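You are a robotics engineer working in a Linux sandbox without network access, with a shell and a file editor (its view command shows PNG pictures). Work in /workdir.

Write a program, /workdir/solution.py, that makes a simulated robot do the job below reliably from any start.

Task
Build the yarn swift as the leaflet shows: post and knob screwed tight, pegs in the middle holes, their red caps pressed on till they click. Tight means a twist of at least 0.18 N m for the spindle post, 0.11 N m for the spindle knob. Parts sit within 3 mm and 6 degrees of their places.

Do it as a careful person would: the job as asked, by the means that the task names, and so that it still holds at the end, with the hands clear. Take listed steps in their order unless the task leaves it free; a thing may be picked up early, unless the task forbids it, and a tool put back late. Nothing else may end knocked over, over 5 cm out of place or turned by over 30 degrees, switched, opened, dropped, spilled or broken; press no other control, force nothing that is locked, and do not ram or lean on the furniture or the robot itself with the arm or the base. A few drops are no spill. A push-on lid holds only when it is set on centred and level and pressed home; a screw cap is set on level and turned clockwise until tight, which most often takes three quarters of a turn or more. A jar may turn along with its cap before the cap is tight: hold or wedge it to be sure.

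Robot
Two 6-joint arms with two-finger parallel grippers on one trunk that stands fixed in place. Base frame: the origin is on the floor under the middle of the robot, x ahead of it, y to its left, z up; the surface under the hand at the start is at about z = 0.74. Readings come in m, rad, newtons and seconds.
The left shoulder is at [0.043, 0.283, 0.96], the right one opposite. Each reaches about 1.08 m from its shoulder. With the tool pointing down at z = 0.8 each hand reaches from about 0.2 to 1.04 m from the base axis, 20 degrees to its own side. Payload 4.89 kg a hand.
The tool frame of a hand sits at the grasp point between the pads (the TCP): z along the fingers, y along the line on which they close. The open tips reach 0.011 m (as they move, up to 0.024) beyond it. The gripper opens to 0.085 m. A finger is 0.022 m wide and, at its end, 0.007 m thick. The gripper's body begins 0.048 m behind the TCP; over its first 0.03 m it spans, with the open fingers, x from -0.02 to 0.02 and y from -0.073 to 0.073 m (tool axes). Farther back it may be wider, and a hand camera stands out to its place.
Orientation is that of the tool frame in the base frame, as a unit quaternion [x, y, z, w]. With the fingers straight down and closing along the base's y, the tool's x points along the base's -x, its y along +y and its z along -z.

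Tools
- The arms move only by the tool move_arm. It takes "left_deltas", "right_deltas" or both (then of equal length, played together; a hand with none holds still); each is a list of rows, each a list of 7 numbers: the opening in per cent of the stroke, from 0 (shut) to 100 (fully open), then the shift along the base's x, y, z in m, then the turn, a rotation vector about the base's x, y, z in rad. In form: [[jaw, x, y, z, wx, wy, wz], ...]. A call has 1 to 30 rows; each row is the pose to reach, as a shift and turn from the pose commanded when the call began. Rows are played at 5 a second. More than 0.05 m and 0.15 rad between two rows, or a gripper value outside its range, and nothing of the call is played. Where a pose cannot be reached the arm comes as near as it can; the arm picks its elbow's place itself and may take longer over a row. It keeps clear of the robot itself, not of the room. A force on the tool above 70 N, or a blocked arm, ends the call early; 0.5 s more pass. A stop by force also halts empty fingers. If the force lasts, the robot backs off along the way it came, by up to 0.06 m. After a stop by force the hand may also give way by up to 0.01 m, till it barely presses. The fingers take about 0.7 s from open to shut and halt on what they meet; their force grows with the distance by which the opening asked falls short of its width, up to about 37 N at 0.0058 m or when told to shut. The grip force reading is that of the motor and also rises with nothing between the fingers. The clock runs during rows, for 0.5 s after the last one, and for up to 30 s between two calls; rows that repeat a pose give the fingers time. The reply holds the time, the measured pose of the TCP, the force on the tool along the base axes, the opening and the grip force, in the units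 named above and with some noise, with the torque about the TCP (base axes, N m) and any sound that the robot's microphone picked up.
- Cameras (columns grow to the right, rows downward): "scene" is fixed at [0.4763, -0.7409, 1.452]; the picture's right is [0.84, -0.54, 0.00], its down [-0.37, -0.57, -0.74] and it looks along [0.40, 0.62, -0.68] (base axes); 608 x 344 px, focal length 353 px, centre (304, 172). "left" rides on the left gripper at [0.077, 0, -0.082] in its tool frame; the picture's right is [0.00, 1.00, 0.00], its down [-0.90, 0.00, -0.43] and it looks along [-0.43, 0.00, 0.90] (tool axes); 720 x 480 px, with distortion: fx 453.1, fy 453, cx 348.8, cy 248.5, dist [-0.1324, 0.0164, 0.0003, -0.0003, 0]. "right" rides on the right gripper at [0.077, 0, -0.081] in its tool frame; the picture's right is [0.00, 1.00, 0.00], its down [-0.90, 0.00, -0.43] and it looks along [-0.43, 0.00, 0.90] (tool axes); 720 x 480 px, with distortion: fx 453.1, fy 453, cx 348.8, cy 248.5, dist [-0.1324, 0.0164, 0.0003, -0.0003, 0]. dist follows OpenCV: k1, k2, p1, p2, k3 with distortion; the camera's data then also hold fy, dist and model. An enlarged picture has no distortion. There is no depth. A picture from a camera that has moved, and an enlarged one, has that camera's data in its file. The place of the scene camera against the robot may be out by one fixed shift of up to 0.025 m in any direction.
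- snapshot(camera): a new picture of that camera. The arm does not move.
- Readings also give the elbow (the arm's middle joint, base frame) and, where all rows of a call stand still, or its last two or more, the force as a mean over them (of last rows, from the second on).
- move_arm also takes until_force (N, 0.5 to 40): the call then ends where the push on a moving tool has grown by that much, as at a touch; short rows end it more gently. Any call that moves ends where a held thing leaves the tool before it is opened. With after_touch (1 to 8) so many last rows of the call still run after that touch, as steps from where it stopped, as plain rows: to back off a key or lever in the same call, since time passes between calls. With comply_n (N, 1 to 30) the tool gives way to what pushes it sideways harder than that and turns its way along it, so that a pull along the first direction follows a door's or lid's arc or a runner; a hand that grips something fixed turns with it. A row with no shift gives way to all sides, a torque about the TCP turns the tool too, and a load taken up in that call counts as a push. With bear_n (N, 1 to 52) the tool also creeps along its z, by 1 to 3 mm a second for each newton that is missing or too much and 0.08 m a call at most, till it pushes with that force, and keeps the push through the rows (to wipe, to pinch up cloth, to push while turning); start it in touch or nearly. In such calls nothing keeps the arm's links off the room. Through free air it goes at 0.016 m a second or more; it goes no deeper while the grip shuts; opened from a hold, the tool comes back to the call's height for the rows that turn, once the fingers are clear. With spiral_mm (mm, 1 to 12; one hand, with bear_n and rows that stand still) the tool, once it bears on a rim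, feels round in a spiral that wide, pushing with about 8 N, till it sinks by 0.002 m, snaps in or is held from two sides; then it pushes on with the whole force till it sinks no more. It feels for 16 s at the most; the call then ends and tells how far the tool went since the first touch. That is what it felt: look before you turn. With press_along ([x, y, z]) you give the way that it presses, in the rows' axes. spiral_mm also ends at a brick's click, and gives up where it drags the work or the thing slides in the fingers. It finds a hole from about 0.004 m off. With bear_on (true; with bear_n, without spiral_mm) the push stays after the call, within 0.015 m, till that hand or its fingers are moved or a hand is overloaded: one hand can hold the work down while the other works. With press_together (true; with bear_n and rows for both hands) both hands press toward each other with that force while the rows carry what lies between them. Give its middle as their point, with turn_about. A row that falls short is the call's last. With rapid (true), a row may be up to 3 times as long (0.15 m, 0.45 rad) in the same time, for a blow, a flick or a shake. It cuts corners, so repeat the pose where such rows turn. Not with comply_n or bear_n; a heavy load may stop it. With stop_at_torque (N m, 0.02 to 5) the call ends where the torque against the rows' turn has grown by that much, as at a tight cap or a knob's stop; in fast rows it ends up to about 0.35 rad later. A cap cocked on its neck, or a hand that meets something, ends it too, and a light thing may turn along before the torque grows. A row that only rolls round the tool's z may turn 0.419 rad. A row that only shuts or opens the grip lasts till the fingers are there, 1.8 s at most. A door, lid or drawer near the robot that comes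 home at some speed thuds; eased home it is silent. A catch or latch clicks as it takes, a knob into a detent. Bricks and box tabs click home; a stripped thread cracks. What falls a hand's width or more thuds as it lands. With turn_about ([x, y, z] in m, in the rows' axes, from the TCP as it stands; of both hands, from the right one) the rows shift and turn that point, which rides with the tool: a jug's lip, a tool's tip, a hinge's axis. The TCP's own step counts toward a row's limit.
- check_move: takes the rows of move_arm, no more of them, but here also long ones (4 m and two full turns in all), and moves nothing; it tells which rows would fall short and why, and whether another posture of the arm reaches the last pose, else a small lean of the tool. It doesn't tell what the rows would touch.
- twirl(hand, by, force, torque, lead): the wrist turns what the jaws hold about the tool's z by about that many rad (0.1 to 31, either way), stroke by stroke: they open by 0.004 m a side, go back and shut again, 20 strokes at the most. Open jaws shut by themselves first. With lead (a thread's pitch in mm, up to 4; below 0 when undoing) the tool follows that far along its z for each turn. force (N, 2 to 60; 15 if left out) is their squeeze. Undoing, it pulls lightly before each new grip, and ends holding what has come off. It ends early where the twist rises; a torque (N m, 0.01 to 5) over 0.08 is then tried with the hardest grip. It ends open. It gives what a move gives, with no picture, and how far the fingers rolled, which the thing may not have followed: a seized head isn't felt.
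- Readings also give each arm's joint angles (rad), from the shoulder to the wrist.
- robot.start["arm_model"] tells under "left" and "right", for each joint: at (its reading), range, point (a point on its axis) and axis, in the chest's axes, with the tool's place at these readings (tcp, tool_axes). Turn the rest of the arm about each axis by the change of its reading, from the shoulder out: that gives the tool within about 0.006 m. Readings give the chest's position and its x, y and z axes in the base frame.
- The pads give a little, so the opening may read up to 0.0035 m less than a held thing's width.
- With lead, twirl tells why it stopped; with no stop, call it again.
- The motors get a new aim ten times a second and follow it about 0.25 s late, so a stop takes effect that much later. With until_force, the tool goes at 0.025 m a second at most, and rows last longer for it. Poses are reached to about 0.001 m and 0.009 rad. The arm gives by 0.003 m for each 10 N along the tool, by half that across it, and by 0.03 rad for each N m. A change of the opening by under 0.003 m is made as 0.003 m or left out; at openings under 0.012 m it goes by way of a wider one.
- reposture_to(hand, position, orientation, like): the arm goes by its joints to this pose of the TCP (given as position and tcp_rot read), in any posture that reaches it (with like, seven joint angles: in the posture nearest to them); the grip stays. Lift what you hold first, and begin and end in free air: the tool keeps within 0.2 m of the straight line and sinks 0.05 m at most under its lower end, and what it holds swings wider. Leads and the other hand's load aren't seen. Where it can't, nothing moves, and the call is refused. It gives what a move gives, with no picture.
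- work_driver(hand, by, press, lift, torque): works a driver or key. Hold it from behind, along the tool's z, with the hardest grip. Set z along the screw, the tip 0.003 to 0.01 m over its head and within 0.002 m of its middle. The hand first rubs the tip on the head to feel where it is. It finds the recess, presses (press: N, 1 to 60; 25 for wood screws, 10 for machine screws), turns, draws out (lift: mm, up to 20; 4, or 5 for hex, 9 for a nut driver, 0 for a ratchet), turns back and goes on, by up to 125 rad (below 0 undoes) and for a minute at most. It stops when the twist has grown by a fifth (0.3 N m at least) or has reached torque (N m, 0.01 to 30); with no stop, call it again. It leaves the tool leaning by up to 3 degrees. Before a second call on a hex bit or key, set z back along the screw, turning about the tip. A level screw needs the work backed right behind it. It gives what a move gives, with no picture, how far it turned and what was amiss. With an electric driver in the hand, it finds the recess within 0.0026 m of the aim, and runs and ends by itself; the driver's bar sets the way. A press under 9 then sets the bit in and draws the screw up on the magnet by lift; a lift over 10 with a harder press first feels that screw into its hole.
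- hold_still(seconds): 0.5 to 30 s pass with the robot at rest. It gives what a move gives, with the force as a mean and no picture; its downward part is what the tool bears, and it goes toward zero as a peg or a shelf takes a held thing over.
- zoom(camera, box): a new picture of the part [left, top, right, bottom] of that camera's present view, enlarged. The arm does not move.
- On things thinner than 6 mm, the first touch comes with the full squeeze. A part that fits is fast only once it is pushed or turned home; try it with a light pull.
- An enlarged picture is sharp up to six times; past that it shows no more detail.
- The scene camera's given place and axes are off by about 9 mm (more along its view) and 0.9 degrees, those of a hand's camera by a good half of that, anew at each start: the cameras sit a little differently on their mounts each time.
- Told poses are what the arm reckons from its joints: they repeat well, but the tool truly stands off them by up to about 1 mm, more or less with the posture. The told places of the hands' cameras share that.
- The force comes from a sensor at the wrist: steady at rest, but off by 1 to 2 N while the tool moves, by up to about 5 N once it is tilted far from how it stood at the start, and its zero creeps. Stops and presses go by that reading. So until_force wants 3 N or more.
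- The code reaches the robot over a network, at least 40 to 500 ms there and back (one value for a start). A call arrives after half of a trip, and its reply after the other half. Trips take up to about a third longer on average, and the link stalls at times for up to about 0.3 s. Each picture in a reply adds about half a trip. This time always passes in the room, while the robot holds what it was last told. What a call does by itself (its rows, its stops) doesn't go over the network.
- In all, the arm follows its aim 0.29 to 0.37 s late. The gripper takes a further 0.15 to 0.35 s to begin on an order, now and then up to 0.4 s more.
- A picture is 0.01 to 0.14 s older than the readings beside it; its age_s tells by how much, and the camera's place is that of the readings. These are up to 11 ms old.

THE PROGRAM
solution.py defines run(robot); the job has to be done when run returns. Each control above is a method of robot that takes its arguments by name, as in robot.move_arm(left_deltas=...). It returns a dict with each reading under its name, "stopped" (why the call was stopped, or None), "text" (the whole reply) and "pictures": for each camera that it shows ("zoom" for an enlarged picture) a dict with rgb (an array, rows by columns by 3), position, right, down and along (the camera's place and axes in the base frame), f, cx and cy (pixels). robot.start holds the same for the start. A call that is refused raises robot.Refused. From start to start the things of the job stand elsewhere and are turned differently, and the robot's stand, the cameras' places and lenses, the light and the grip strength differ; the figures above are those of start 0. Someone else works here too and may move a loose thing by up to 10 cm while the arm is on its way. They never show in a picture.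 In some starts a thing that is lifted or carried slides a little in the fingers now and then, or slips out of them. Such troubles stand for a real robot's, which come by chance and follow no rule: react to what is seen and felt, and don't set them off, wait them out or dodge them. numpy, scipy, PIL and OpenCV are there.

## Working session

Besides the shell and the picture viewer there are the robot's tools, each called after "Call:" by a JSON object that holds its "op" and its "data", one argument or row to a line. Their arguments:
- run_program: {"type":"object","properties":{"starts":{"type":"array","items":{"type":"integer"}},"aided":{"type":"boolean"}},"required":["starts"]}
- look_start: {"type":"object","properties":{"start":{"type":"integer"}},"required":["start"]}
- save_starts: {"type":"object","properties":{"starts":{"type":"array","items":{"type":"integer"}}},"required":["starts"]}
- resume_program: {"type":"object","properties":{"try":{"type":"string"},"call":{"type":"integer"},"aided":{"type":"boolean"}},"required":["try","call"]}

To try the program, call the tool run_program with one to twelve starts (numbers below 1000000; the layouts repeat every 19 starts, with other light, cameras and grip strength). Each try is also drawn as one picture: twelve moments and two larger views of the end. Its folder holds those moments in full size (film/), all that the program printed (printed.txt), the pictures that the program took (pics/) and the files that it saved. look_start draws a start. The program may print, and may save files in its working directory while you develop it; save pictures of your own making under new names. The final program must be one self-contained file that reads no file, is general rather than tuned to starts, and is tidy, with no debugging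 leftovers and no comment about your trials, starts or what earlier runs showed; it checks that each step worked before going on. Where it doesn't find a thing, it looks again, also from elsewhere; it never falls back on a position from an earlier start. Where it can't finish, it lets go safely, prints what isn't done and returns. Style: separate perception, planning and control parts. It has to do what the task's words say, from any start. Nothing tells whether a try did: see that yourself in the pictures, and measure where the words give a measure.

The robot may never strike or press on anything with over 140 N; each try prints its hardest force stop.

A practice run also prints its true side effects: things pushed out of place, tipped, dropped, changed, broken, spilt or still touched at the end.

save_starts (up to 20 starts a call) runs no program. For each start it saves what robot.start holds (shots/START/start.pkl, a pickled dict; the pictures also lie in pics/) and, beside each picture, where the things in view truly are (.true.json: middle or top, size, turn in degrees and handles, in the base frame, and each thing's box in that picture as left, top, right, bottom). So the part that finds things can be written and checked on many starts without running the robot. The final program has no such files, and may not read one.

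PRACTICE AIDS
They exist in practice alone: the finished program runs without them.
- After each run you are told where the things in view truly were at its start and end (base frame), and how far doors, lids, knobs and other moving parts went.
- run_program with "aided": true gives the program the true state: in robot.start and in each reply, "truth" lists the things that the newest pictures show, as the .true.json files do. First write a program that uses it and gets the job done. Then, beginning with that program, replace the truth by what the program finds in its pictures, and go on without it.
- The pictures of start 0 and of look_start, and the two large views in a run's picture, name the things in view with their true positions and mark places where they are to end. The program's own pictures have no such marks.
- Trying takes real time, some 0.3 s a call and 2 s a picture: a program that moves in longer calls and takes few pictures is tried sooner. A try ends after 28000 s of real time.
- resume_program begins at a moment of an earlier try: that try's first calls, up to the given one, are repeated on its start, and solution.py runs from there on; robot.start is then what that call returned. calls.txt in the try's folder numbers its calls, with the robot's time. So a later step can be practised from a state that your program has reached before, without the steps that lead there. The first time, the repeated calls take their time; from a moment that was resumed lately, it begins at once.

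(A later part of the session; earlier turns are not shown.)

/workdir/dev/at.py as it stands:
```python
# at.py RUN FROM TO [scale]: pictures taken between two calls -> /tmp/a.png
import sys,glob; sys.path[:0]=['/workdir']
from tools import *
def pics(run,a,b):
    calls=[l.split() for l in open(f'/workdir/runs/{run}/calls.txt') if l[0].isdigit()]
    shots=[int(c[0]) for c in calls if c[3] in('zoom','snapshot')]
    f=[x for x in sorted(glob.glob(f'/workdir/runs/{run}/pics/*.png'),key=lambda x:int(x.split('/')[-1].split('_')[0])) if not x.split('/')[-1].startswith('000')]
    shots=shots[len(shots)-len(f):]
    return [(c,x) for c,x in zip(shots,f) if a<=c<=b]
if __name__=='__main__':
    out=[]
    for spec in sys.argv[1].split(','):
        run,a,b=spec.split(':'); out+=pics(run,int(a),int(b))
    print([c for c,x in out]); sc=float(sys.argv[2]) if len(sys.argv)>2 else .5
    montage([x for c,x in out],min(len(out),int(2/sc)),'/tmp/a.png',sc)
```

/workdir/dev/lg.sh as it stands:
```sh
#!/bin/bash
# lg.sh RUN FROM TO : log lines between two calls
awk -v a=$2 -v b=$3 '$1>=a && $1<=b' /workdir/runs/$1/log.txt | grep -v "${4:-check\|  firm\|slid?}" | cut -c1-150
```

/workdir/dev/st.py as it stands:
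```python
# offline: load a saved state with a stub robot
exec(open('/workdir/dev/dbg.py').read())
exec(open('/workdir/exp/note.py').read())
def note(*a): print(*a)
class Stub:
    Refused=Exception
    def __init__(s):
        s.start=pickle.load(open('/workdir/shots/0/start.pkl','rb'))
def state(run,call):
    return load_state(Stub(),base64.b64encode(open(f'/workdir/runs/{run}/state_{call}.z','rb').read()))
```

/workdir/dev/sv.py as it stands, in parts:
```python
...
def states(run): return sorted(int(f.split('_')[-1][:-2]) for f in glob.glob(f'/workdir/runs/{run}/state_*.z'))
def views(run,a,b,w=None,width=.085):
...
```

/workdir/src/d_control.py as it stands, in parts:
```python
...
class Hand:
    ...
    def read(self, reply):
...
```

Call:
{"op": "run_program", "data": {
  "starts": [5,6,7,8,9,10,11,12,13,14,17,18],
  "aided": true
}}

```text
start 5: the program ran to its end; ended at 1310 s after 698 calls; force stops 0; side effects: none; picture: runs/047_start5/film.png
truly, at the start (base frame, m): 
truly, at the end (base frame, m): studded foot bar middle [0.732, -0.121, 0.756], turned 67.0 degrees; cross foot bar middle [0.732, -0.121, 0.751], turned -23.0 degrees; swift arm middle [0.732, -0.122, 0.824], turned -112.0 degrees; swift arm middle [0.732, -0.122, 0.824], turned -23.0 degrees; brass washer middle [0.732, -0.122, 0.834], turned -112.0 degrees; yarn peg middle [0.679, -0.251, 0.866], turned -82.0 degrees; yarn peg middle [0.862, -0.175, 0.865], turned -83.0 degrees; yarn peg middle [0.604, -0.068, 0.867], turned -68.0 degrees; yarn peg middle [0.785, 0.008, 0.866], turned -68.0 degrees; spindle post middle [0.732, -0.121, 0.804], turned 160.0 degrees; spindle knob middle [0.732, -0.121, 0.849], turned 168.0 degrees; peg cap middle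 [0.862, -0.175, 0.917], turned 10.0 degrees; peg cap middle [0.604, -0.068, 0.919], turned 24.0 degrees; peg cap middle [0.679, -0.251, 0.918], turned -167.0 degrees; peg cap middle [0.785, 0.008, 0.918], turned 165.0 degrees
BUILT

start 6: the program ran to its end; ended at 1987 s after 834 calls; force stops 0; side effects: none; picture: runs/047_start6/film.png
truly, at the start (base frame, m): 
truly, at the end (base frame, m): studded foot bar middle [0.745, -0.128, 0.756], turned 52.0 degrees; cross foot bar middle [0.745, -0.128, 0.751], turned -37.0 degrees; swift arm middle [0.745, -0.129, 0.824], turned 52.0 degrees; swift arm middle [0.745, -0.129, 0.824], turned -39.0 degrees; brass washer middle [0.745, -0.128, 0.834], turned -132.0 degrees; yarn peg middle [0.832, -0.019, 0.866], turned -67.0 degrees; yarn peg middle [0.659, -0.238, 0.866], turned -83.0 degrees; yarn peg middle [0.854, -0.216, 0.865], turned -84.0 degrees; yarn peg middle [0.637, -0.041, 0.867], turned -69.0 degrees; spindle post middle [0.745, -0.128, 0.804], turned 145.0 degrees; spindle knob middle [0.745, -0.128, 0.849], turned 20.0 degrees; peg cap middle [0.855, -0.216, 0.917], turned -45.0 degrees; peg cap middle [0.637, -0.041, 0.919], turned 146.0 degrees; peg cap middle [0.832, -0.019, 0.918], turned -81.0 degrees; peg cap middle [0.659, -0.238, 0.918], turned -112.0 degrees
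Looking again: the knob could not be gripped
BUILT

start 7: the program ran to its end; ended at 682 s after 268 calls; force stops 0; side effects: none; picture: runs/047_start7/film.png
truly, at the start (base frame, m): 
truly, at the end (base frame, m): 
Looking again: the lower base left the left hand
Looking again: the lower base is not where it was
Looking again: the lower base is not where it was
Looking again: the lower base is not where it was
Looking again: the lower base is not where it was
Looking again: the lower base is not where it was
Looking again: the lower base is not where it was
Looking again: the lower base is not where it was

start 8: the program ran to its end; ended at 1781 s after 735 calls; force stops 0; side effects: sw peg1 on the floor; picture: runs/047_start8/film.png
truly, at the start (base frame, m): 
truly, at the end (base frame, m): studded foot bar middle [0.713, -0.106, 0.756], turned -134.0 degrees; cross foot bar middle [0.713, -0.106, 0.751], turned -43.0 degrees; nylon ring middle [0.713, -0.105, 0.81], turned 159.0 degrees; swift arm middle [0.713, -0.105, 0.824], turned 180.0 degrees; swift arm middle [0.713, -0.105, 0.824], turned -90.0 degrees; brass washer middle [0.713, -0.106, 0.834], turned -165.0 degrees; yarn peg middle [0.881, -0.185, 0.747], turned -79.0 degrees; yarn peg middle [0.397, -0.224, 0.008], turned 118.0 degrees; yarn peg middle [0.762, 0.134, 0.748], turned 119.0 degrees; yarn peg middle [0.9, -0.198, 0.749], turned -77.0 degrees; spindle post middle [0.713, -0.106, 0.804], turned 155.0 degrees; spindle knob middle [0.713, -0.106, 0.849], turned -85.0 degrees; peg cap middle [0.681, -0.216, 0.75], turned -103.0 degrees; peg cap middle [0.85, -0.21, 0.752], turned -74.0 degrees; peg cap middle [0.871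, -0.274, 0.75], turned -80.0 degrees; peg cap middle [0.986, -0.3, 0.75], turned 49.0 degrees
Looking again: something fell
Looking again: something is in the way to the peg
Looking again: something is in the way to the cap
Looking again: something is in the way to the cap
Looking again: something is in the way to the cap
Looking again: something is in the way to the cap
Looking again: something is in the way to the cap
Looking again: something is in the way to the cap

start 9: the program ran to its end; ended at 1670 s after 790 calls; force stops 0; side effects: none; picture: runs/047_start9/film.png
truly, at the start (base frame, m): 
truly, at the end (base frame, m): studded foot bar middle [0.731, -0.045, 0.756], turned 64.0 degrees; cross foot bar middle [0.731, -0.045, 0.751], turned -25.0 degrees; swift arm middle [0.731, -0.045, 0.824], turned -117.0 degrees; swift arm middle [0.731, -0.045, 0.824], turned -27.0 degrees; brass washer middle [0.731, -0.045, 0.834], turned -117.0 degrees; yarn peg middle [0.855, -0.109, 0.867], turned -73.0 degrees; yarn peg middle [0.667, -0.169, 0.866], turned -73.0 degrees; yarn peg middle [0.606, 0.019, 0.866], turned -57.0 degrees; yarn peg middle [0.795, 0.08, 0.866], turned -58.0 degrees; spindle post middle [0.731, -0.045, 0.804], turned 157.0 degrees; spindle knob middle [0.731, -0.045, 0.849], turned -40.0 degrees; peg cap middle [0.795, 0.079, 0.918], turned -87.0 degrees; peg cap middle [0.606, 0.019, 0.918], turned 48.0 degrees; peg cap middle [0.855, -0.108, 0.918], turned -56.0 degrees; peg cap middle [0.667, -0.169, 0.918], turned -90.0 degrees
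Looking again: the lower arm could not be gripped
Looking again: the lower arm could not be gripped
BUILT

start 10: the program ran to its end; ended at 1450 s after 722 calls; force stops 0; side effects: none; picture: runs/047_start10/film.png
truly, at the start (base frame, m): 
truly, at the end (base frame, m): studded foot bar middle [0.728, -0.123, 0.756], turned 65.0 degrees; cross foot bar middle [0.728, -0.122, 0.751], turned -24.0 degrees; swift arm middle [0.727, -0.123, 0.824], turned 65.0 degrees; swift arm middle [0.727, -0.122, 0.824], turned -25.0 degrees; brass washer middle [0.728, -0.122, 0.834], turned -112.0 degrees; yarn peg middle [0.854, -0.182, 0.867], turned -85.0 degrees; yarn peg middle [0.668, -0.249, 0.866], turned -85.0 degrees; yarn peg middle [0.601, -0.062, 0.866], turned -70.0 degrees; yarn peg middle [0.787, 0.004, 0.866], turned -70.0 degrees; spindle post middle [0.728, -0.123, 0.804], turned 158.0 degrees; spindle knob middle [0.728, -0.123, 0.849], turned 157.0 degrees; peg cap middle [0.854, -0.181, 0.918], turned 68.0 degrees; peg cap middle [0.668, -0.249, 0.918], turned -121.0 degrees; peg cap middle [0.787, 0.004, 0.918], turned -114.0 degrees; peg cap middle [0.601, -0.062, 0.918], turned 79.0 degrees
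BUILT

start 11: the program ran to its end; ended at 1475 s after 681 calls; force stops 0; side effects: none; picture: runs/047_start11/film.png
truly, at the start (base frame, m): 
truly, at the end (base frame, m): studded foot bar middle [0.717, -0.124, 0.756], turned 49.0 degrees; cross foot bar middle [0.717, -0.124, 0.751], turned 140.0 degrees; swift arm middle [0.717, -0.125, 0.824], turned 49.0 degrees; swift arm middle [0.717, -0.125, 0.824], turned -41.0 degrees; brass washer middle [0.717, -0.125, 0.834], turned -115.0 degrees; yarn peg middle [0.824, -0.216, 0.866], turned -71.0 degrees; yarn peg middle [0.612, -0.034, 0.867], turned -56.0 degrees; yarn peg middle [0.627, -0.231, 0.866], turned -86.0 degrees; yarn peg middle [0.808, -0.019, 0.866], turned -71.0 degrees; spindle post middle [0.717, -0.124, 0.804], turned 158.0 degrees; spindle knob middle [0.717, -0.124, 0.849], turned 42.0 degrees; peg cap middle [0.824, -0.216, 0.918], turned 80.0 degrees; peg cap middle [0.808, -0.019, 0.918], turned -87.0 degrees; peg cap middle [0.627, -0.231, 0.918], turned -23.0 degrees; peg cap middle [0.612, -0.034, 0.918], turned -117.0 degrees
BUILT

start 12: the program ran to its end; ended at 1475 s after 716 calls; force stops 0; side effects: none; picture: runs/047_start12/film.png
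truly, at the start (base frame, m): 
truly, at the end (base frame, m): studded foot bar middle [0.734, -0.023, 0.756], turned 63.0 degrees; cross foot bar middle [0.733, -0.023, 0.751], turned 153.0 degrees; swift arm middle [0.733, -0.023, 0.824], turned -119.0 degrees; swift arm middle [0.733, -0.023, 0.824], turned -29.0 degrees; brass washer middle [0.733, -0.023, 0.834], turned -119.0 degrees; yarn peg middle [0.855, -0.091, 0.867], turned -75.0 degrees; yarn peg middle [0.665, -0.144, 0.866], turned -74.0 degrees; yarn peg middle [0.611, 0.046, 0.866], turned -59.0 degrees; yarn peg middle [0.802, 0.099, 0.866], turned -60.0 degrees; spindle post middle [0.734, -0.023, 0.804], turned 157.0 degrees; spindle knob middle [0.734, -0.023, 0.849], turned 39.0 degrees; peg cap middle [0.665, -0.144, 0.918], turned 4.0 degrees; peg cap middle [0.611, 0.046, 0.918], turned -56.0 degrees; peg cap middle [0.855, -0.091, 0.918], turned 103.0 degrees; peg cap middle [0.802, 0.099, 0.918], turned 16.0 degrees
BUILT

start 13: the program ran to its end; ended at 1550 s after 699 calls; force stops 0; side effects: none; picture: runs/047_start13/film.png
truly, at the start (base frame, m): 
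truly, at the end (base frame, m): studded foot bar middle [0.733, -0.12, 0.756], turned -117.0 degrees; cross foot bar middle [0.733, -0.12, 0.751], turned -26.0 degrees; swift arm middle [0.733, -0.121, 0.824], turned -117.0 degrees; swift arm middle [0.733, -0.121, 0.824], turned -27.0 degrees; brass washer middle [0.733, -0.121, 0.834], turned -118.0 degrees; yarn peg middle [0.857, -0.185, 0.865], turned -88.0 degrees; yarn peg middle [0.609, -0.057, 0.867], turned -73.0 degrees; yarn peg middle [0.797, 0.004, 0.866], turned -72.0 degrees; yarn peg middle [0.67, -0.246, 0.866], turned -87.0 degrees; spindle post middle [0.733, -0.12, 0.804], turned 157.0 degrees; spindle knob middle [0.733, -0.12, 0.849], turned 105.0 degrees; peg cap middle [0.858, -0.185, 0.917], turned 96.0 degrees; peg cap middle [0.67, -0.246, 0.918], turned -82.0 degrees; peg cap middle [0.797, 0.004, 0.918], turned -142.0 degrees; peg cap middle [0.609, -0.058, 0.919], turned 107.0 degrees
Looking again: the cap is not where it was
BUILT

start 14: the program ran to its end; ended at 1939 s after 963 calls; force stops 0; side effects: none; picture: runs/047_start14/film.png
truly, at the start (base frame, m): 
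truly, at the end (base frame, m): studded foot bar middle [0.733, -0.119, 0.756], turned 63.0 degrees; cross foot bar middle [0.733, -0.119, 0.751], turned 153.0 degrees; swift arm middle [0.732, -0.12, 0.824], turned -119.0 degrees; swift arm middle [0.733, -0.12, 0.824], turned -29.0 degrees; brass washer middle [0.733, -0.119, 0.834], turned -119.0 degrees; yarn peg middle [0.801, 0.002, 0.866], turned -74.0 degrees; yarn peg middle [0.855, -0.187, 0.865], turned -74.0 degrees; yarn peg middle [0.61, -0.052, 0.867], turned -74.0 degrees; yarn peg middle [0.664, -0.241, 0.866], turned -89.0 degrees; spindle post middle [0.733, -0.119, 0.804], turned 155.0 degrees; spindle knob middle [0.733, -0.119, 0.849], turned -125.0 degrees; peg cap middle [0.664, -0.241, 0.918], turned -74.0 degrees; peg cap middle [0.61, -0.052, 0.919], turned 151.0 degrees; peg cap middle [0.801, 0.002, 0.918], turned 120.0 degrees; peg cap middle [0.686, -0.486, 0.751], turned 163.0 degrees
Looking again: the cap left the right hand
Looking again: the cap could not be gripped
Looking again: the cap is not seen in its seat
Looking again: the cap is not seen in its seat
Looking again: the cap does not go into its seat
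Looking again: the cap could not be gripped
Looking again: the cap could not be gripped
Looking again: the cap does not sit right between the fingers

start 17: the program ran to its end; ended at 1674 s after 786 calls; force stops 0; side effects: none; picture: runs/047_start17/film.png
truly, at the start (base frame, m): 
truly, at the end (base frame, m): studded foot bar middle [0.783, -0.037, 0.756], turned 60.0 degrees; cross foot bar middle [0.782, -0.037, 0.751], turned 150.0 degrees; swift arm middle [0.782, -0.038, 0.824], turned 62.0 degrees; swift arm middle [0.782, -0.038, 0.824], turned -27.0 degrees; brass washer middle [0.782, -0.038, 0.834], turned -105.0 degrees; yarn peg middle [0.906, -0.102, 0.867], turned -74.0 degrees; yarn peg middle [0.717, -0.161, 0.866], turned -72.0 degrees; yarn peg middle [0.658, 0.027, 0.865], turned -58.0 degrees; yarn peg middle [0.847, 0.086, 0.866], turned -57.0 degrees; spindle post middle [0.783, -0.037, 0.804], turned 153.0 degrees; spindle knob middle [0.783, -0.037, 0.849], turned -126.0 degrees; peg cap middle [0.906, -0.102, 0.919], turned 108.0 degrees; peg cap middle [0.717, -0.161, 0.918], turned -120.0 degrees; peg cap middle [0.847, 0.086, 0.918], turned 49.0 degrees; peg cap middle [0.658, 0.027, 0.917], turned -123.0 degrees
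Looking again: the upper base is not where it was
BUILT

start 18: the program ran to its end; ended at 1822 s after 856 calls; force stops 0; side effects: none; picture: runs/047_start18/film.png
truly, at the start (base frame, m): 
truly, at the end (base frame, m): studded foot bar middle [0.729, -0.081, 0.756], turned 59.0 degrees; cross foot bar middle [0.729, -0.081, 0.751], turned 149.0 degrees; swift arm middle [0.729, -0.08, 0.824], turned 58.0 degrees; swift arm middle [0.73, -0.081, 0.824], turned -32.0 degrees; brass washer middle [0.73, -0.081, 0.834], turned 105.0 degrees; yarn peg middle [0.803, 0.038, 0.866], turned -61.0 degrees; yarn peg middle [0.656, -0.199, 0.866], turned -76.0 degrees; yarn peg middle [0.849, -0.154, 0.866], turned -72.0 degrees; yarn peg middle [0.611, -0.007, 0.866], turned -41.0 degrees; spindle post middle [0.729, -0.081, 0.804], turned -112.0 degrees; spindle knob middle [0.729, -0.081, 0.849], turned 72.0 degrees; peg cap middle [0.803, 0.038, 0.918], turned 60.0 degrees; peg cap middle [0.849, -0.154, 0.918], turned -149.0 degrees; peg cap middle [0.611, -0.007, 0.918], turned -111.0 degrees; peg cap middle [0.656, -0.199, 0.918], turned -101.0 degrees
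Looking again: the cap is not where it was
Looking again: the washer left the left hand
Looking again: the washer could not be gripped
Looking again: the washer could not be gripped
Looking again: the washer could not be gripped
Looking again: the washer could not be gripped
BUILT
```

```bash
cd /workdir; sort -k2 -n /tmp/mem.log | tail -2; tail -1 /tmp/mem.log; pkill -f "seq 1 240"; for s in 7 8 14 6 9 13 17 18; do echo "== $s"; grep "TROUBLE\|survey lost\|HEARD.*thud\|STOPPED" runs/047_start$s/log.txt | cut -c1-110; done
```

```text
11:09:59 2000 25 206.031
11:09:29 2061 25 239.137
12:15:01 297 1 12.1367
== 7
97   STOPPED stopped in row 11 (left hand): the held thing left the tool; the commanded pose is now the measur
97 TROUBLE the lower base left the left hand
117 survey lost []
122 TROUBLE the lower base is not where it was
141 survey lost []
146 TROUBLE the lower base is not where it was
165 survey lost []
170 TROUBLE the lower base is not where it was
189 survey lost []
194 TROUBLE the lower base is not where it was
213 survey lost []
218 TROUBLE the lower base is not where it was
237 survey lost []
242 TROUBLE the lower base is not where it was
261 survey lost []
266 TROUBLE the lower base is not where it was
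== 8
538   HEARD thud, thud
539 TROUBLE something fell
540   HEARD thud
560 survey lost ['peg', 'peg']
582 survey lost []
588 TROUBLE something is in the way to the peg
609 survey lost []
613 TROUBLE something is in the way to the cap
633 survey lost []
637 TROUBLE something is in the way to the cap
657 survey lost []
661 TROUBLE something is in the way to the cap
681 survey lost []
685 TROUBLE something is in the way to the cap
705 survey lost []
709 TROUBLE something is in the way to the cap
729 survey lost []
733 TROUBLE something is in the way to the cap
== 14
664   STOPPED stopped in row 8 (right hand): the held thing left the tool; the commanded pose is now the measu
664 TROUBLE the cap left the right hand
685 survey lost []
704 TROUBLE the cap could not be gripped
724 survey lost []
743   HEARD thud, thud
745 TROUBLE the cap is not seen in its seat
765 survey lost []
787   HEARD thud
789 TROUBLE the cap is not seen in its seat
809 survey lost []
868 TROUBLE the cap does not go into its seat
894 survey lost []
900 TROUBLE the cap could not be gripped
920 survey lost []
926 TROUBLE the cap could not be gripped
946 survey lost []
956 TROUBLE the cap does not sit right between the fingers
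== 6
351 TROUBLE the knob could not be gripped
372 survey lost []
833 survey lost []
== 9
303   STOPPED stopped in row 2 (left hand): the held thing left the tool; the commanded pose is now the measur
304 TROUBLE the lower arm could not be gripped
324 survey lost []
332 TROUBLE the lower arm could not be gripped
351 survey lost []
789 survey lost []
== 13
72 TROUBLE the cap is not where it was
92 survey lost []
698 survey lost []
== 17
55 TROUBLE the upper base is not where it was
75 survey lost []
785 survey lost []
== 18
89 TROUBLE the cap is not where it was
109 survey lost []
336   STOPPED stopped in row 6 (left hand): the held thing left the tool; the commanded pose is now the measur
336 TROUBLE the washer left the left hand
356 survey lost []
362   STOPPED stopped in row 2 (left hand): the held thing left the tool; the commanded pose is now the measur
363 TROUBLE the washer could not be gripped
382 survey lost []
388   STOPPED stopped in row 2 (left hand): the held thing left the tool; the commanded pose is now the measur
389 TROUBLE the washer could not be gripped
408 survey lost []
415 TROUBLE the washer could not be gripped
434 survey lost []
440   STOPPED stopped in row 2 (left hand): the held thing left the tool; the commanded pose is now the measur
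441 TROUBLE the washer could not be gripped
460 survey lost []
855 survey lost []
```

```bash
cd /workdir && ./dev/lg.sh 047_start7 55 125 zzz | head -90
```

```text
57 inspect upper base [0.28 1.33 0.  ] 0.99 192
59  down None [0.14 0.34 0.04]
60  closed 39.7 [0.  0.  0.1]
63 in hand upper base [ 0.31 -0.61  0.   -0.   -3.3   1.62] 0.965 114
67 in hand upper base [-0.76  0.07  0.   -0.    0.14 -0.31] 0.982 114
69  lowered [0.37 0.32 0.2 ] [ 0.2  0.4 -0.8] [-0.05  0.01  0.02]
71 STATE 182
71 PICK cap by right 0.0 0.464 [ 0.63 -0.16  0.74] [ 0.21  0.65  1.77  0.    0.   -0.05]
73 inspect cap [0.32 1.15 0.  ] 0.892 83
75  down None [0.83 0.26 0.29]
76  closed 22.9 [-0.3  0.   0.1]
78 in hand cap [-0.13 -0.61 -0.   -0.   -0.    0.  ] 0.956 45
80 in hand cap [-0.17 -0.11 -0.    0.    0.   -0.  ] 0.957 46
82  lowered [ 0.5   0.19 -0.7 ] [-0.3  0.1  1.2] [-0.04 -0.03  0.02]
84 STATE 216
84 PICK lower base seat left 0.0 0.435 [0.84 0.04 0.74] [-0.3   1.16  0.73  0.    0.    1.21]
90 inspect lower base [-0.02  0.68  0.  ] 0.909 350
92  down None [ 0.26 -0.46 -0.36]
93  closed 40.0 [-0.5  0.1 -0.1]
96 in hand lower base [-0.27 -0.15 -0.    0.   -3.22  1.62] 0.846 247
96    slid? [-0.71 -0.13  0.87  0.   -2.35  0.89] 0.855 249
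96    firm
97   STOPPED stopped in row 11 (left hand): the held thing left the tool; the commanded pose is now the measured one
97 TROUBLE the lower base left the left hand
97 STATE 247
117   check upper base [ 0.29 -1.12  0.  ] 0.916 466
117   check post [0.2  0.18 0.  ] 0.816 320
117   check washer [ 0.31 -0.42  0.  ] 0.811 249
117   check spacer [0.18 0.17 0.  ] 0.919 284
117   check lower arm [0.01 0.4  0.  ] 0.787 889
117   check upper arm [0.19 0.11 0.  ] 0.932 1103
117   check washer [ 0.27 -0.39  0.  ] 0.851 276
117   check knob [0.09 0.14 0.  ] 0.932 118
117   check peg [0.14 0.23 0.  ] 0.897 407
117   check peg [0.11 0.17 0.  ] 0.869 411
117   check peg [0.05 0.21 0.  ] 0.85 380
117   check peg [-0.13  0.16  0.  ] 0.874 374
117   check cap [0.48 0.23 0.  ] 1.0 143
117   check cap [0.25 0.06 0.  ] 0.965 202
117   check cap [0.18 0.08 0.  ] 0.923 208
117   check cap [-0.75 -1.42  0.  ] 0.826 86
117 survey lost []
117 STATE 288
117 PICK lower base seat left 0.0 0.577 [0.86 0.03 0.74] [-0.3   1.23  0.59  0.    0.    0.71]
122 inspect lower base [-2.76 -3.72  0.  ] 0.144 348
122 TROUBLE the lower base is not where it was
122 STATE 307
```

```bash
cd /workdir && python3 dev/at.py 047_start7:88:96,047_start7:120:122 0.5
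```

```text
[89, 90, 95, 96, 121, 122]
```

View /tmp/a.png

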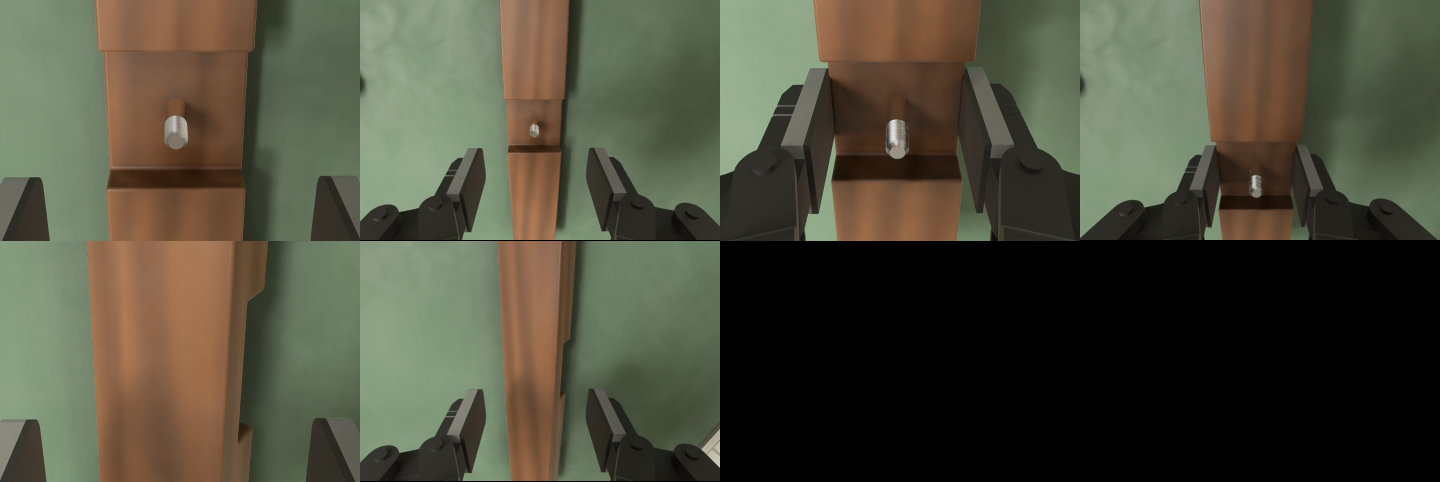

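```bash
cd /workdir && ./dev/lg.sh 047_start8 425 541 | head -90; sed -n '/^52[0-9] /p;/^53[0-9] /p;/^540 /p' runs/047_start8/calls.txt | cut -c1-200
```

```text
426 inspect peg [-0.27  0.21  0.  ] 0.978 278
428  down None [ 0.62 -0.44 -0.3 ]
429  closed 14.7 [ 0.3 -0.4  0.4]
432 in hand peg [ 0.    0.27 -0.   -0.    1.48  0.02] 0.994 161
437 in hand peg [-0.22  0.45  0.   -0.   -1.85  0.04] 0.958 166
438 swift False [-0.94 -1.02  0.  ] -0.002 0.544 338
438 swift True [0.78 0.68 0.  ] -0.002 0.708 332
439 seat peg [ 0.21 -0.22  0.87] 1.0 61
443  lowered [-0.01 -0.16  0.73] [ 0.1 -0.2  0.2] [0.03 0.02 0.04]
448 inspect peg [ 0.17 -0.58  0.  ] 0.922 282
448 STATE 1066
448 PICK peg seat right 0.0 0.027 [ 0.8  -0.33  0.76] [-0.06  0.78  1.32  0.    0.   -0.07]
452 inspect peg [-0.25  0.37  0.  ] 0.975 280
454  down None [ 0.19  0.53 -0.1 ]
455  closed 14.7 [ 0.3 -1.   0.4]
458 in hand peg [ 0.45  0.34 -0.    0.    0.58 -0.03] 0.853 163
461 in hand peg [-0.55 -0.07  0.    0.    1.38 -0.11] 0.863 161
462 swift False [ 0.14 -0.04  0.  ] -0.006 0.614 316
462 swift True [0.62 0.43 0.  ] 0.015 0.695 455
463 seat peg [ 0.02 -0.01  0.68] 1.0 57
467  lowered [-0.43  0.32  0.92] [ 0.3 -0.4  0. ] [0.04 0.05 0.03]
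472 inspect peg [-0.6   0.19  0.  ] 0.84 282
472 STATE 1109
472 PICK peg seat right 0.0 0.127 [ 0.75 -0.33  0.76] [-0.07  0.68  1.51  0.    0.   -0.07]
475 inspect peg [-0.3   0.24  0.  ] 0.993 277
477  down None [ 0.54 -0.23 -0.1 ]
478  closed 14.7 [-0.2 -0.2  0.9]
481 in hand peg [ 0.37  0.28 -0.    0.   -0.88 -0.02] 0.94 168
485 in hand peg [ 0.27  0.14  0.    0.    1.89 -0.11] 0.865 170
486 swift False [1.68 1.51 0.  ] -0.004 0.614 88
486 swift True [-0.51 -0.05  0.  ] -0.004 0.755 229
487 seat peg [-0.07  0.17  0.77] 1.0 64
491  lowered [ 0.04 -0.17  0.53] [ 0.2 -0.2  0.4] [0.04 0.03 0.02]
493  eased 1.831
495  eased 3.031
497  eased 3.731
499  eased 4.731
501  eased 5.731
506 inspect peg [0.7  0.24 0.  ] 0.882 288
506 STATE 1170
506 PICK cap seat right 0.0 0.368 [ 0.74 -0.26  0.74] [0.04 0.76 1.54 0.   0.   0.04]
508 inspect cap [-0.55  0.41  0.  ] 0.775 80
510  down None [-0.25  0.29 -0.11]
511  closed 23.1 [ 0.4 -0.2  0.7]
513 in hand cap [-0.14  0.68  0.    0.    0.   -0.  ] 0.933 45
515 in hand cap [ 0.24 -0.35  0.    0.   -0.    0.  ] 0.844 45
516 swift False [ 1.07 -0.61  0.  ] 0.012 0.593 81
516 swift True [-0.29 -0.77  0.  ] -0.003 0.659 475
517 seat cap [ 0.24 -0.06 -0.15] 0.877 179
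521  lowered [-0.24  0.38  0.95] [ 0.5 -0.4 -0.2] [0.08 0.08 0.04]
525 inspect cap [0.54 0.04 0.  ] 0.975 80
525 STATE 1224
525 PICK cap seat right 0.0 0.146 [ 0.82 -0.2   0.91] [0.12 0.77 1.03 0.   0.   0.08]
527 inspect cap [0.97 0.26 0.  ] 0.988 80
532  press 944.0 1.9
533  press 943.2 4.4
534  press 942.4 6.7
535  press 941.9 8.6
536  press 941.0 10.8
537   HEARD snap
537  press 939.9 12.3
538   HEARD thud, thud
539 TROUBLE something fell
539 STATE 1250
540   HEARD thud
520 1215.3 s move_arm
521 1217.7 s move_arm
522 1219.9 s hold_still
523 1221.5 s move_arm
524 1223.7 s move_arm
525 1224.0 s zoom
526 1226.0 s move_arm
527 1226.3 s zoom
528 1227.9 s move_arm
529 1229.8 s move_arm
530 1231.4 s move_arm
531 1235.1 s move_arm
532 1236.4 s move_arm
533 1237.8 s move_arm
534 1239.2 s move_arm
535 1240.5 s move_arm
536 1241.9 s move_arm
537 1243.4 s move_arm
538 1248.6 s move_arm
539 1250.3 s move_arm
540 1255.3 s move_arm
```

```bash
cd /workdir && grep -c "lowered" runs/047_start*/log.txt | head -0; for s in 5 6 8 9 10 11 12 13 14 17 18; do echo "== $s: $(grep -B1 -A0 'eased' runs/047_start$s/log.txt | grep -v '^--' | awk '{ if ($2=="eased") printf "%s ", $3; else printf "| (%s) ", $1}')"; done; python3 dev/at.py 047_start8:524:527,047_start8:541:560 0.5
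```

```text
== 5: | (413) 1.602 2.302 3.402 4.402 5.202 6.402 7.302 8.202 | (463) 1.433 2.033 | (490) 1.753 | (515) 1.738 2.538 3.638 4.438 5.738 | (545) 2.16 | (581) 2.511 3.511 | (618) 1.247 3.147 4.347 5.447 
== 6: | (487) 1.656 2.356 3.456 4.656 | (518) 1.965 3.065 3.965 4.866 5.965 6.965 7.765 8.865 | (544) 1.807 2.607 3.407 4.407 | (654) 2.433 3.233 | (693) 2.318 3.218 4.318 5.418 6.318 | (781) 1.997 3.197 4.197 
== 8: | (416) 1.742 | (491) 1.831 3.031 3.731 4.731 5.731 
== 9: | (528) 1.525 | (553) 1.327 2.427 | (580) 1.374 | (628) 2.478 3.278 4.178 5.078 | (669) 1.979 2.879 3.879 5.179 | (711) 1.525 3.125 | (748) 2.038 
== 10: | (455) 2.089 3.089 4.089 5.089 5.989 6.889 7.889 | (493) 1.56 2.56 | (520) 1.986 3.086 | (567) 2.799 3.699 | (604) 2.366 3.566 4.366 | (680) 2.447 
== 11: | (473) 1.933 | (499) 1.088 | (522) 2.453 | (557) 2.242 3.142 | (594) 2.223 3.123 4.223 5.323 | (638) 1.917 
== 12: | (435) 1.625 2.725 | (485) 1.893 | (511) 1.607 2.607 3.507 4.707 | (541) 2.377 3.477 4.377 5.377 6.477 | (560) 3.057 4.057 | (597) 2.531 3.431 4.431 5.331 | (640) 2.223 
== 13: | (523) 1.449 2.449 3.649 | (583) 2.097 | (655) 1.956 
== 14: | (510) 1.859 2.959 | (567) 2.206 3.206 4.106 | (613) 2.255 3.255 4.255 5.255 6.355 | (739) 1.758 | (783) 2.642 | (825) 2.374 3.574 4.474 5.674 | (842) 2.262 3.462 4.662 5.562 | (859) 2.373 3.173 4.573 5.573 
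== 17: | (560) 1.543 | (640) 2.043 3.143 4.143 | (719) 2.139 3.139 4.039 5.139 6.139 | (738) 2.189 3.089 4.189 5.189 
== 18: | (599) 1.754 2.754 | (673) 1.874 | (697) 2.553 | (732) 1.504 3.204 4.104 5.104 | (775) 2.271 3.171 4.271 
[525, 527, 544, 546, 548, 550, 554, 556, 558, 560]
```

View /tmp/a.png

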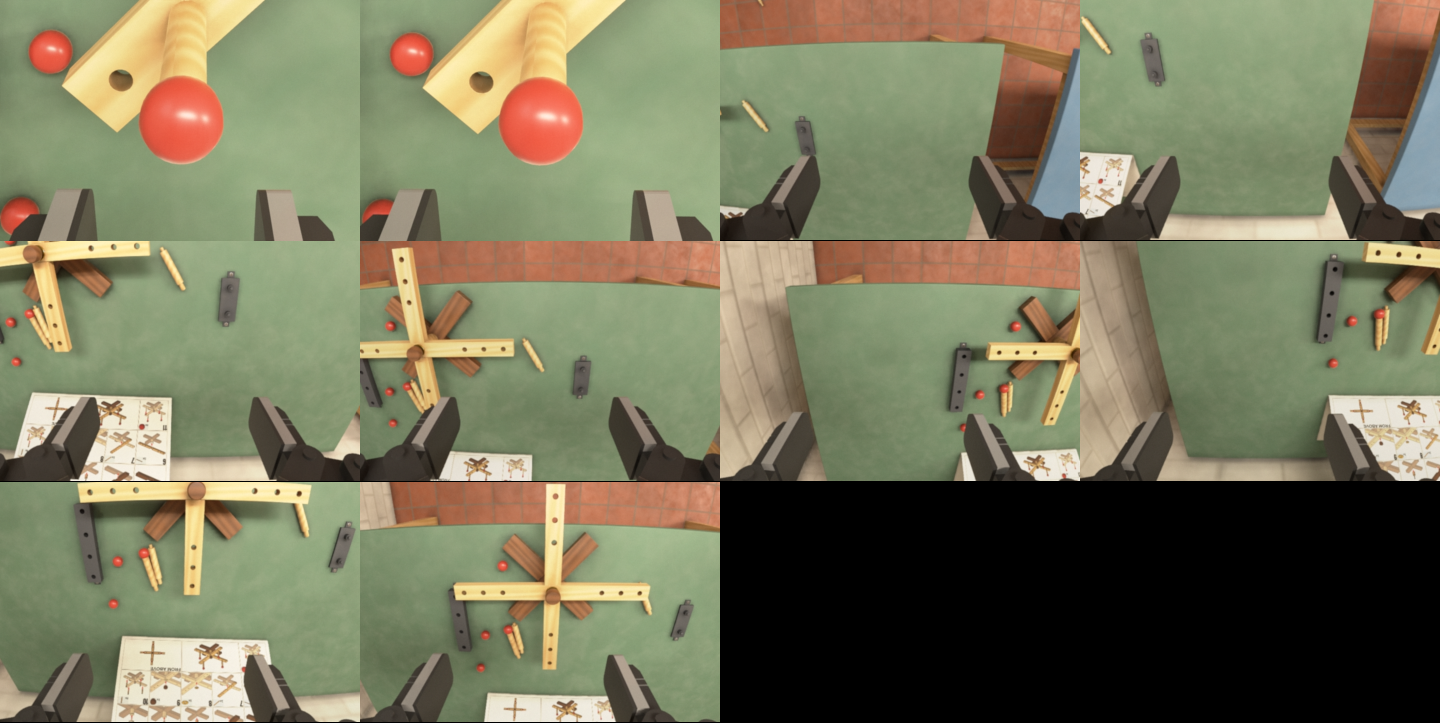

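```bash
cd /workdir
./dev/lg.sh 047_start14 685 960 "check\|firm\|swift\|eased\|STATE" | cut -c1-120 | head -75; python3 dev/at.py 047_start14:699:704,047_start14:725:745,047_start14:766:772,047_start14:896:900,047_start14:948:956 0.33
```

```text
685  small cap 0.852 [ 1.06 -0.3   0.74] 1.0 0.653
685 survey lost []
685 PICK cap by right 1.2 1.859 [ 1.06 -0.3   0.74] [-0.02  1.34  0.62  0.6   0.01 -0.01]
687 inspect cap [2.18 0.36 0.  ] 0.744 90
689  down None [-0.18  0.02  0.45]
690  closed 20.4 [-2.4 -0.5  3.3]
692 in hand cap [-1.2   1.03  0.    0.    0.   -0.86] 0.9 40
694 in hand cap [ 0.2   0.56  0.   -0.   -0.   -1.07] 0.675 40
694    slid? [ 0.35  0.4  -0.71  0.    0.    0.2 ] 0.775 40
694    SLID
696  lowered [-0.09  0.16  0.39] [-1.5 -0.3  3.3] [ 0.06 -0.08  0.06]
698 PICK cap seat right 0.0 0.377 [ 0.9  -0.45  0.74] [-0.19  1.07  0.92  0.    0.    0.07]
700 inspect cap [-3.24  1.51  0.  ] 0.646 82
702  down None [-0.07  0.02 -0.41]
704 TROUBLE the cap could not be gripped
724 survey lost []
724 PICK cap seat right 0.0 0.435 [ 0.9  -0.45  0.74] [-0.19  1.06  0.94  0.    0.   -0.46]
726 inspect cap [0.37 2.16 0.  ] 0.646 82
728  down None [-0.04 -0.04 -0.21]
729  closed 25.5 [-1.1 -0.6  0.9]
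731 in hand cap [-0.41 -0.33  0.   -0.   -0.   -0.01] 0.807 57
733 in hand cap [-0.06  0.07  0.   -0.    0.   -0.01] 0.862 58
735 seat cap [ 0.29  0.08 -0.56] 0.897 184
739  lowered [ 0.41 -0.33  1.86] [-0.5 -0.3  1.6] [ 0.   -0.1   0.01]
743   HEARD thud, thud
745 inspect cap [-1.35 -4.19  0.  ] 0.185 81
745 TROUBLE the cap is not seen in its seat
765  small cap 0.946 [ 0.71 -0.29  0.74] 1.0 0.9
765 survey lost []
765 PICK cap seat right 0.6 1.358 [ 0.71 -0.29  0.74] [-0.08  0.75  1.51 -0.23  0.19 -2.45]
768 inspect cap [-1.35  0.46  0.  ] 0.609 87
770  down None [-0.01 -0.54 -0.4 ]
771  closed 25.2 [-0.2 -0.8  0.4]
773 in hand cap [-0.77 -1.17 -0.   -0.    0.   -0.07] 0.75 60
777 in hand cap [-0.35  1.13  0.   -0.    0.   -0.63] 0.759 54
779 seat cap [ 0.45  0.15 -0.71] 0.991 116
783  lowered [0.02 0.26 1.64] [-1.5 -0.9  2.3] [ 0.08 -0.18  0.03]
787   HEARD thud
789 inspect cap [0.43 2.89 0.  ] 0.169 89
789 TROUBLE the cap is not seen in its seat
809  small cap 0.848 [ 0.68 -0.48  0.74] 1.0 0.641
809 survey lost []
809 PICK cap seat right 0.0 0.375 [ 0.68 -0.48  0.74] [-0.32  0.64  1.78  0.    0.   -0.05]
811 inspect cap [1.51 0.25 0.  ] 0.738 80
813  down None [-0.31  0.22 -0.01]
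814  closed 25.5 [-1.2 -0.4  0.5]
816 in hand cap [-0.13  1.36  0.    0.    0.    0.  ] 0.783 69
819 in hand cap [-0.24 -0.15  0.    0.   -0.    0.  ] 0.794 68
821 seat cap [ 0.3   0.13 -0.37] 0.913 184
825  lowered [-0.27 -0.22  1.57] [-0.5 -0.1  1.4] [-0.02 -0.1   0.01]
836 in hand cap [-0.2   0.02  0.   -0.    0.    0.  ] 0.768 69
838 seat cap [ 0.3   0.09 -0.76] 0.917 180
842  lowered [-0.17  0.19  1.96] [-0.9  0.   1.5] [-0.04 -0.14  0.  ]
853 in hand cap [-0.03  0.25 -0.    0.    0.    0.  ] 0.75 68
855 seat cap [ 0.17  0.07 -0.67] 0.928 180
859  lowered [-0.04  0.01  1.17] [-0.7  0.2  1.5] [-0.06 -0.14  0.01]
868 TROUBLE the cap does not go into its seat
873  lowered [-0.2   0.11 -0.  ] [-0.9 -0.3  1.5] [ 0.03 -0.15  0.  ]
894  small cap 0.832 [ 0.68 -0.48  0.74] 1.0 0.739
894 survey lost []
894 PICK cap seat right 0.0 0.437 [ 0.68 -0.48  0.74] [-0.32  0.63  1.79  0.    0.    0.47]
896 inspect cap [ 0.78 -0.16  0.  ] 0.753 81
898  down None [-0.05  0.35  0.09]
900 TROUBLE the cap could not be gripped
920 survey lost []
920 PICK cap seat right 0.0 0.454 [ 0.68 -0.48  0.74] [-0.32  0.63  1.79  0.    0.   -0.58]
922 inspect cap [0.55 1.73 0.  ] 0.683 82
924  down None [0.1  0.12 0.19]
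926 TROUBLE the cap could not be gripped
946 survey lost []
946 PICK cap seat right 0.0 0.516 [ 0.68 -0.48  0.74] [-0.31  0.63  1.79  0.    0.    0.99]
948 inspect cap [-0.56 -2.05  0.  ] 0.627 83
950  down None [0.26 0.17 0.09]
951  closed 25.2 [-1.  -0.2  0.5]
953 in hand cap [-0.22  0.5  -0.    0.   -0.    0.  ] 0.807 57
[700, 726, 731, 733, 734, 735, 745, 768, 896, 948, 953, 956]
```

View /tmp/a.png

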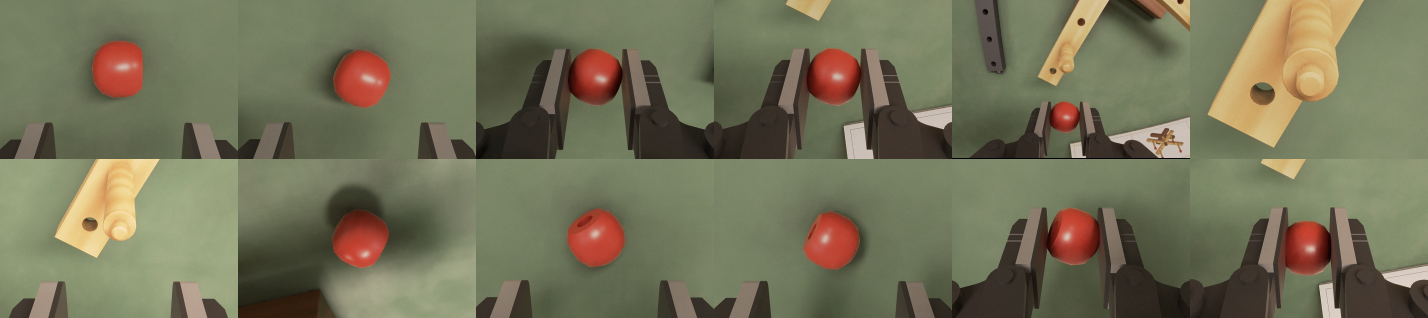

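```bash
cd /workdir && ./dev/lg.sh 047_start18 356 475 "check\|firm\|swift\|eased\|STATE\|survey" | cut -c1-130 | head -34; ./dev/lg.sh 047_start9 295 365 "check\|firm\|swift\|eased\|STATE\|survey" | cut -c1-130 | head -30; echo; for s in 5 6 8 9 10 11 12 13 14 17 18; do echo "$s SLID: $(grep -B2 SLID runs/047_start$s/log.txt | awk '/in hand/{k=$1" "$4} /slid\?/{gsub(/[\[\]]/," "); printf "(%s z%.1f sw%.0f) ", k,$5,$7}')  snaps: $(grep -A1 'HEARD snap' runs/047_start$s/log.txt | awk '/press/{printf "%s ",$4}')"; done; python3 dev/at.py 047_start18:358:361,047_start9:298:301,047_start9:326:330,047_start6:346:349 0.33
```

```text
356  small washer 0.434 [0.9  0.33 0.74] 1.0 0.862
356 PICK washer seat left 0.0 0.56 [0.9  0.33 0.74] [ 0.05  1.09  0.88  0.    0.   -0.21]
359 inspect washer [0.78 0.49 0.  ] 0.947 94
361  down None [-0.36 -0.08 -0.54]
362   STOPPED stopped in row 2 (left hand): the held thing left the tool; the commanded pose is now the measured one
363 TROUBLE the washer could not be gripped
382  small washer 0.424 [0.91 0.32 0.74] 1.0 0.848
382 PICK washer seat left 0.3 0.839 [0.91 0.32 0.74] [ 0.04  1.03  1.05  0.15 -0.01  0.04]
385 inspect washer [0.47 0.71 0.  ] 0.947 94
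387  down None [0.13 0.54 0.18]
388   STOPPED stopped in row 2 (left hand): the held thing left the tool; the commanded pose is now the measured one
389 TROUBLE the washer could not be gripped
408 PICK washer seat left 0.0 0.867 [0.91 0.32 0.74] [0.04 1.11 0.84 0.   0.   0.3 ]
411 inspect washer [0.84 0.06 0.  ] 0.968 94
413  down None [ 0.27  0.08 -0.14]
415 TROUBLE the washer could not be gripped
434 PICK washer seat left 0.3 0.983 [0.91 0.32 0.74] [ 0.02  1.05  1.    0.13  0.07 -0.5 ]
437 inspect washer [0.63 0.62 0.  ] 0.957 94
439  down None [-0.14  0.01  0.48]
440   STOPPED stopped in row 2 (left hand): the held thing left the tool; the commanded pose is now the measured one
441 TROUBLE the washer could not be gripped
460 PICK washer seat left 0.0 1.04 [0.91 0.32 0.74] [0.04 1.11 0.83 0.   0.   2.66]
464 inspect washer [ 1.01 -1.76  0.  ] 1.0 94
466  down None [ 0.13 -0.17  0.16]
467  closed 27.3 [-1.3  0.7 -1.3]
469 in hand washer [-0.56  1.08 -0.    0.    0.   -0.  ] 0.985 67
473 in hand washer [-0.11 -1.46 -0.    0.   -0.   -0.  ] 0.955 66
475 seat washer [-0.75  0.75  0.  ] 0.92 50
296 PICK lower arm by left 0.8 1.883 [0.99 0.56 0.74] [ 0.3   1.37  0.31  0.1  -0.02 -1.34]
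300 inspect lower arm [0.39 0.32 0.  ] 0.779 384
302  down None [ 0.31 -0.2   0.  ]
303   STOPPED stopped in row 2 (left hand): the held thing left the tool; the commanded pose is now the measured one
304 TROUBLE the lower arm could not be gripped
324 PICK lower arm by left 1.6 2.474 [1.   0.56 0.74] [ 0.3   1.29  0.51  0.19 -0.05  1.8 ]
328 inspect lower arm [ 0.38 -0.95  0.  ] 0.65 383
330  down None [-0.1   0.07 -0.06]
332 TROUBLE the lower arm could not be gripped
351 PICK lower arm by left 2.056 3.094 [1.   0.56 0.74] [ 0.26  1.29  0.51  0.2  -0.04  1.76]
355 inspect lower arm [ 0.33 -0.44  0.  ] 0.589 409
357  down None [ 0.13  0.46 -0.26]
358  closed 33.3 [0.6 1.  2.6]
361 in hand lower arm [ 0.84 -0.42 -0.   -0.    1.41 -6.36] 0.485 206
361    slid? [ -0.22  -0.84   3.12   0.23  -1.9  -17.93] 0.644 205
361    SLID
364 in hand lower arm [-0.22  0.12  0.   -0.   -0.46 -0.47] 0.62 205
364    slid? [-0.2   0.12 -0.19 -0.01 -3.28 -0.39] 0.634 205

5 SLID: (124 post z-0.8 sw-11)   snaps: 15.7 12.9 13.1 12.1 
6 SLID: (125 post z1.5 sw-23) (138 post z1.5 sw3) (142 post z-1.3 sw-5) (305 upper z-12.4 sw221) (316 upper z-5.0 sw114) (381 knob z1.4 sw10)   snaps: 15.7 14.4 12.3 27.6 
8 SLID: (80 lower z1.1 sw6) (250 lower z-1.4 sw3)   snaps: 12.3 
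9 SLID: (361 lower z3.1 sw-2) (377 lower z-1.5 sw1)   snaps: 15.7 12.4 12.3 12.7 
10 SLID: (63 upper z1.2 sw-1) (107 upper z1.2 sw-3) (131 post z-1.4 sw41)   snaps: 14.2 12.4 13.8 13.1 
11 SLID:   snaps: 12.6 13.7 14.3 12.4 
12 SLID: (79 lower z1.1 sw1) (126 post z2.0 sw-5)   snaps: 11.9 11.6 15.0 12.6 
13 SLID: (159 post z3.0 sw-16)   snaps: 13.0 14.5 13.8 14.1 
14 SLID: (117 upper z5.6 sw-70) (140 post z3.0 sw-19) (156 post z1.8 sw1) (339 knob z3.0 sw-51) (663 cap z1.3 sw-0) (694 cap z-0.7 sw0)   snaps: 12.4 11.3 14.5 
17 SLID: (326 lower z-0.9 sw11) (330 lower z0.7 sw-3) (350 upper z2.2 sw-5)   snaps: 12.0 13.2 24.0 11.2 
18 SLID: (67 upper z3.3 sw2) (315 upper z-1.4 sw0)   snaps: 13.0 12.2 14.2 16.7 
[359, 299, 300, 327, 328, 347]
```

View /tmp/a.png

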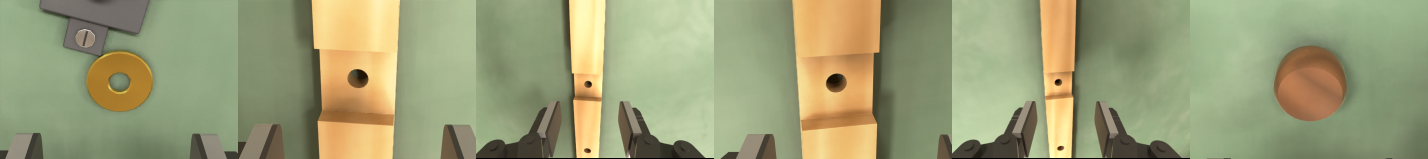

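```bash
cd /workdir
cat > /tmp/t2.py <<'EOF'
exec(open('/workdir/dev/sv.py').read())
run='047_start14'; w=state(run,states(run)[0]); ims=[]
for c in (687,700,726,768,811,896,922,948):
    v=views(run,c,c,w)[0]; m=(v.rgb[...,0].astype(int)-v.rgb[...,1]>50); ys,xs=np.nonzero(m); cy,cx=int(np.median(ys)),int(np.median(xs))
    ims.append(cv2.resize(cv2.getRectSubPix(v.rgb,(240,240),(cx,cy)),None,fx=1.5,fy=1.5,interpolation=cv2.INTER_CUBIC))
cv2.imwrite('/tmp/a.png',np.vstack([np.hstack(ims[:4]),np.hstack(ims[4:])])[...,::-1])
EOF
python3 /tmp/t2.py
```

```text
(no output)
```

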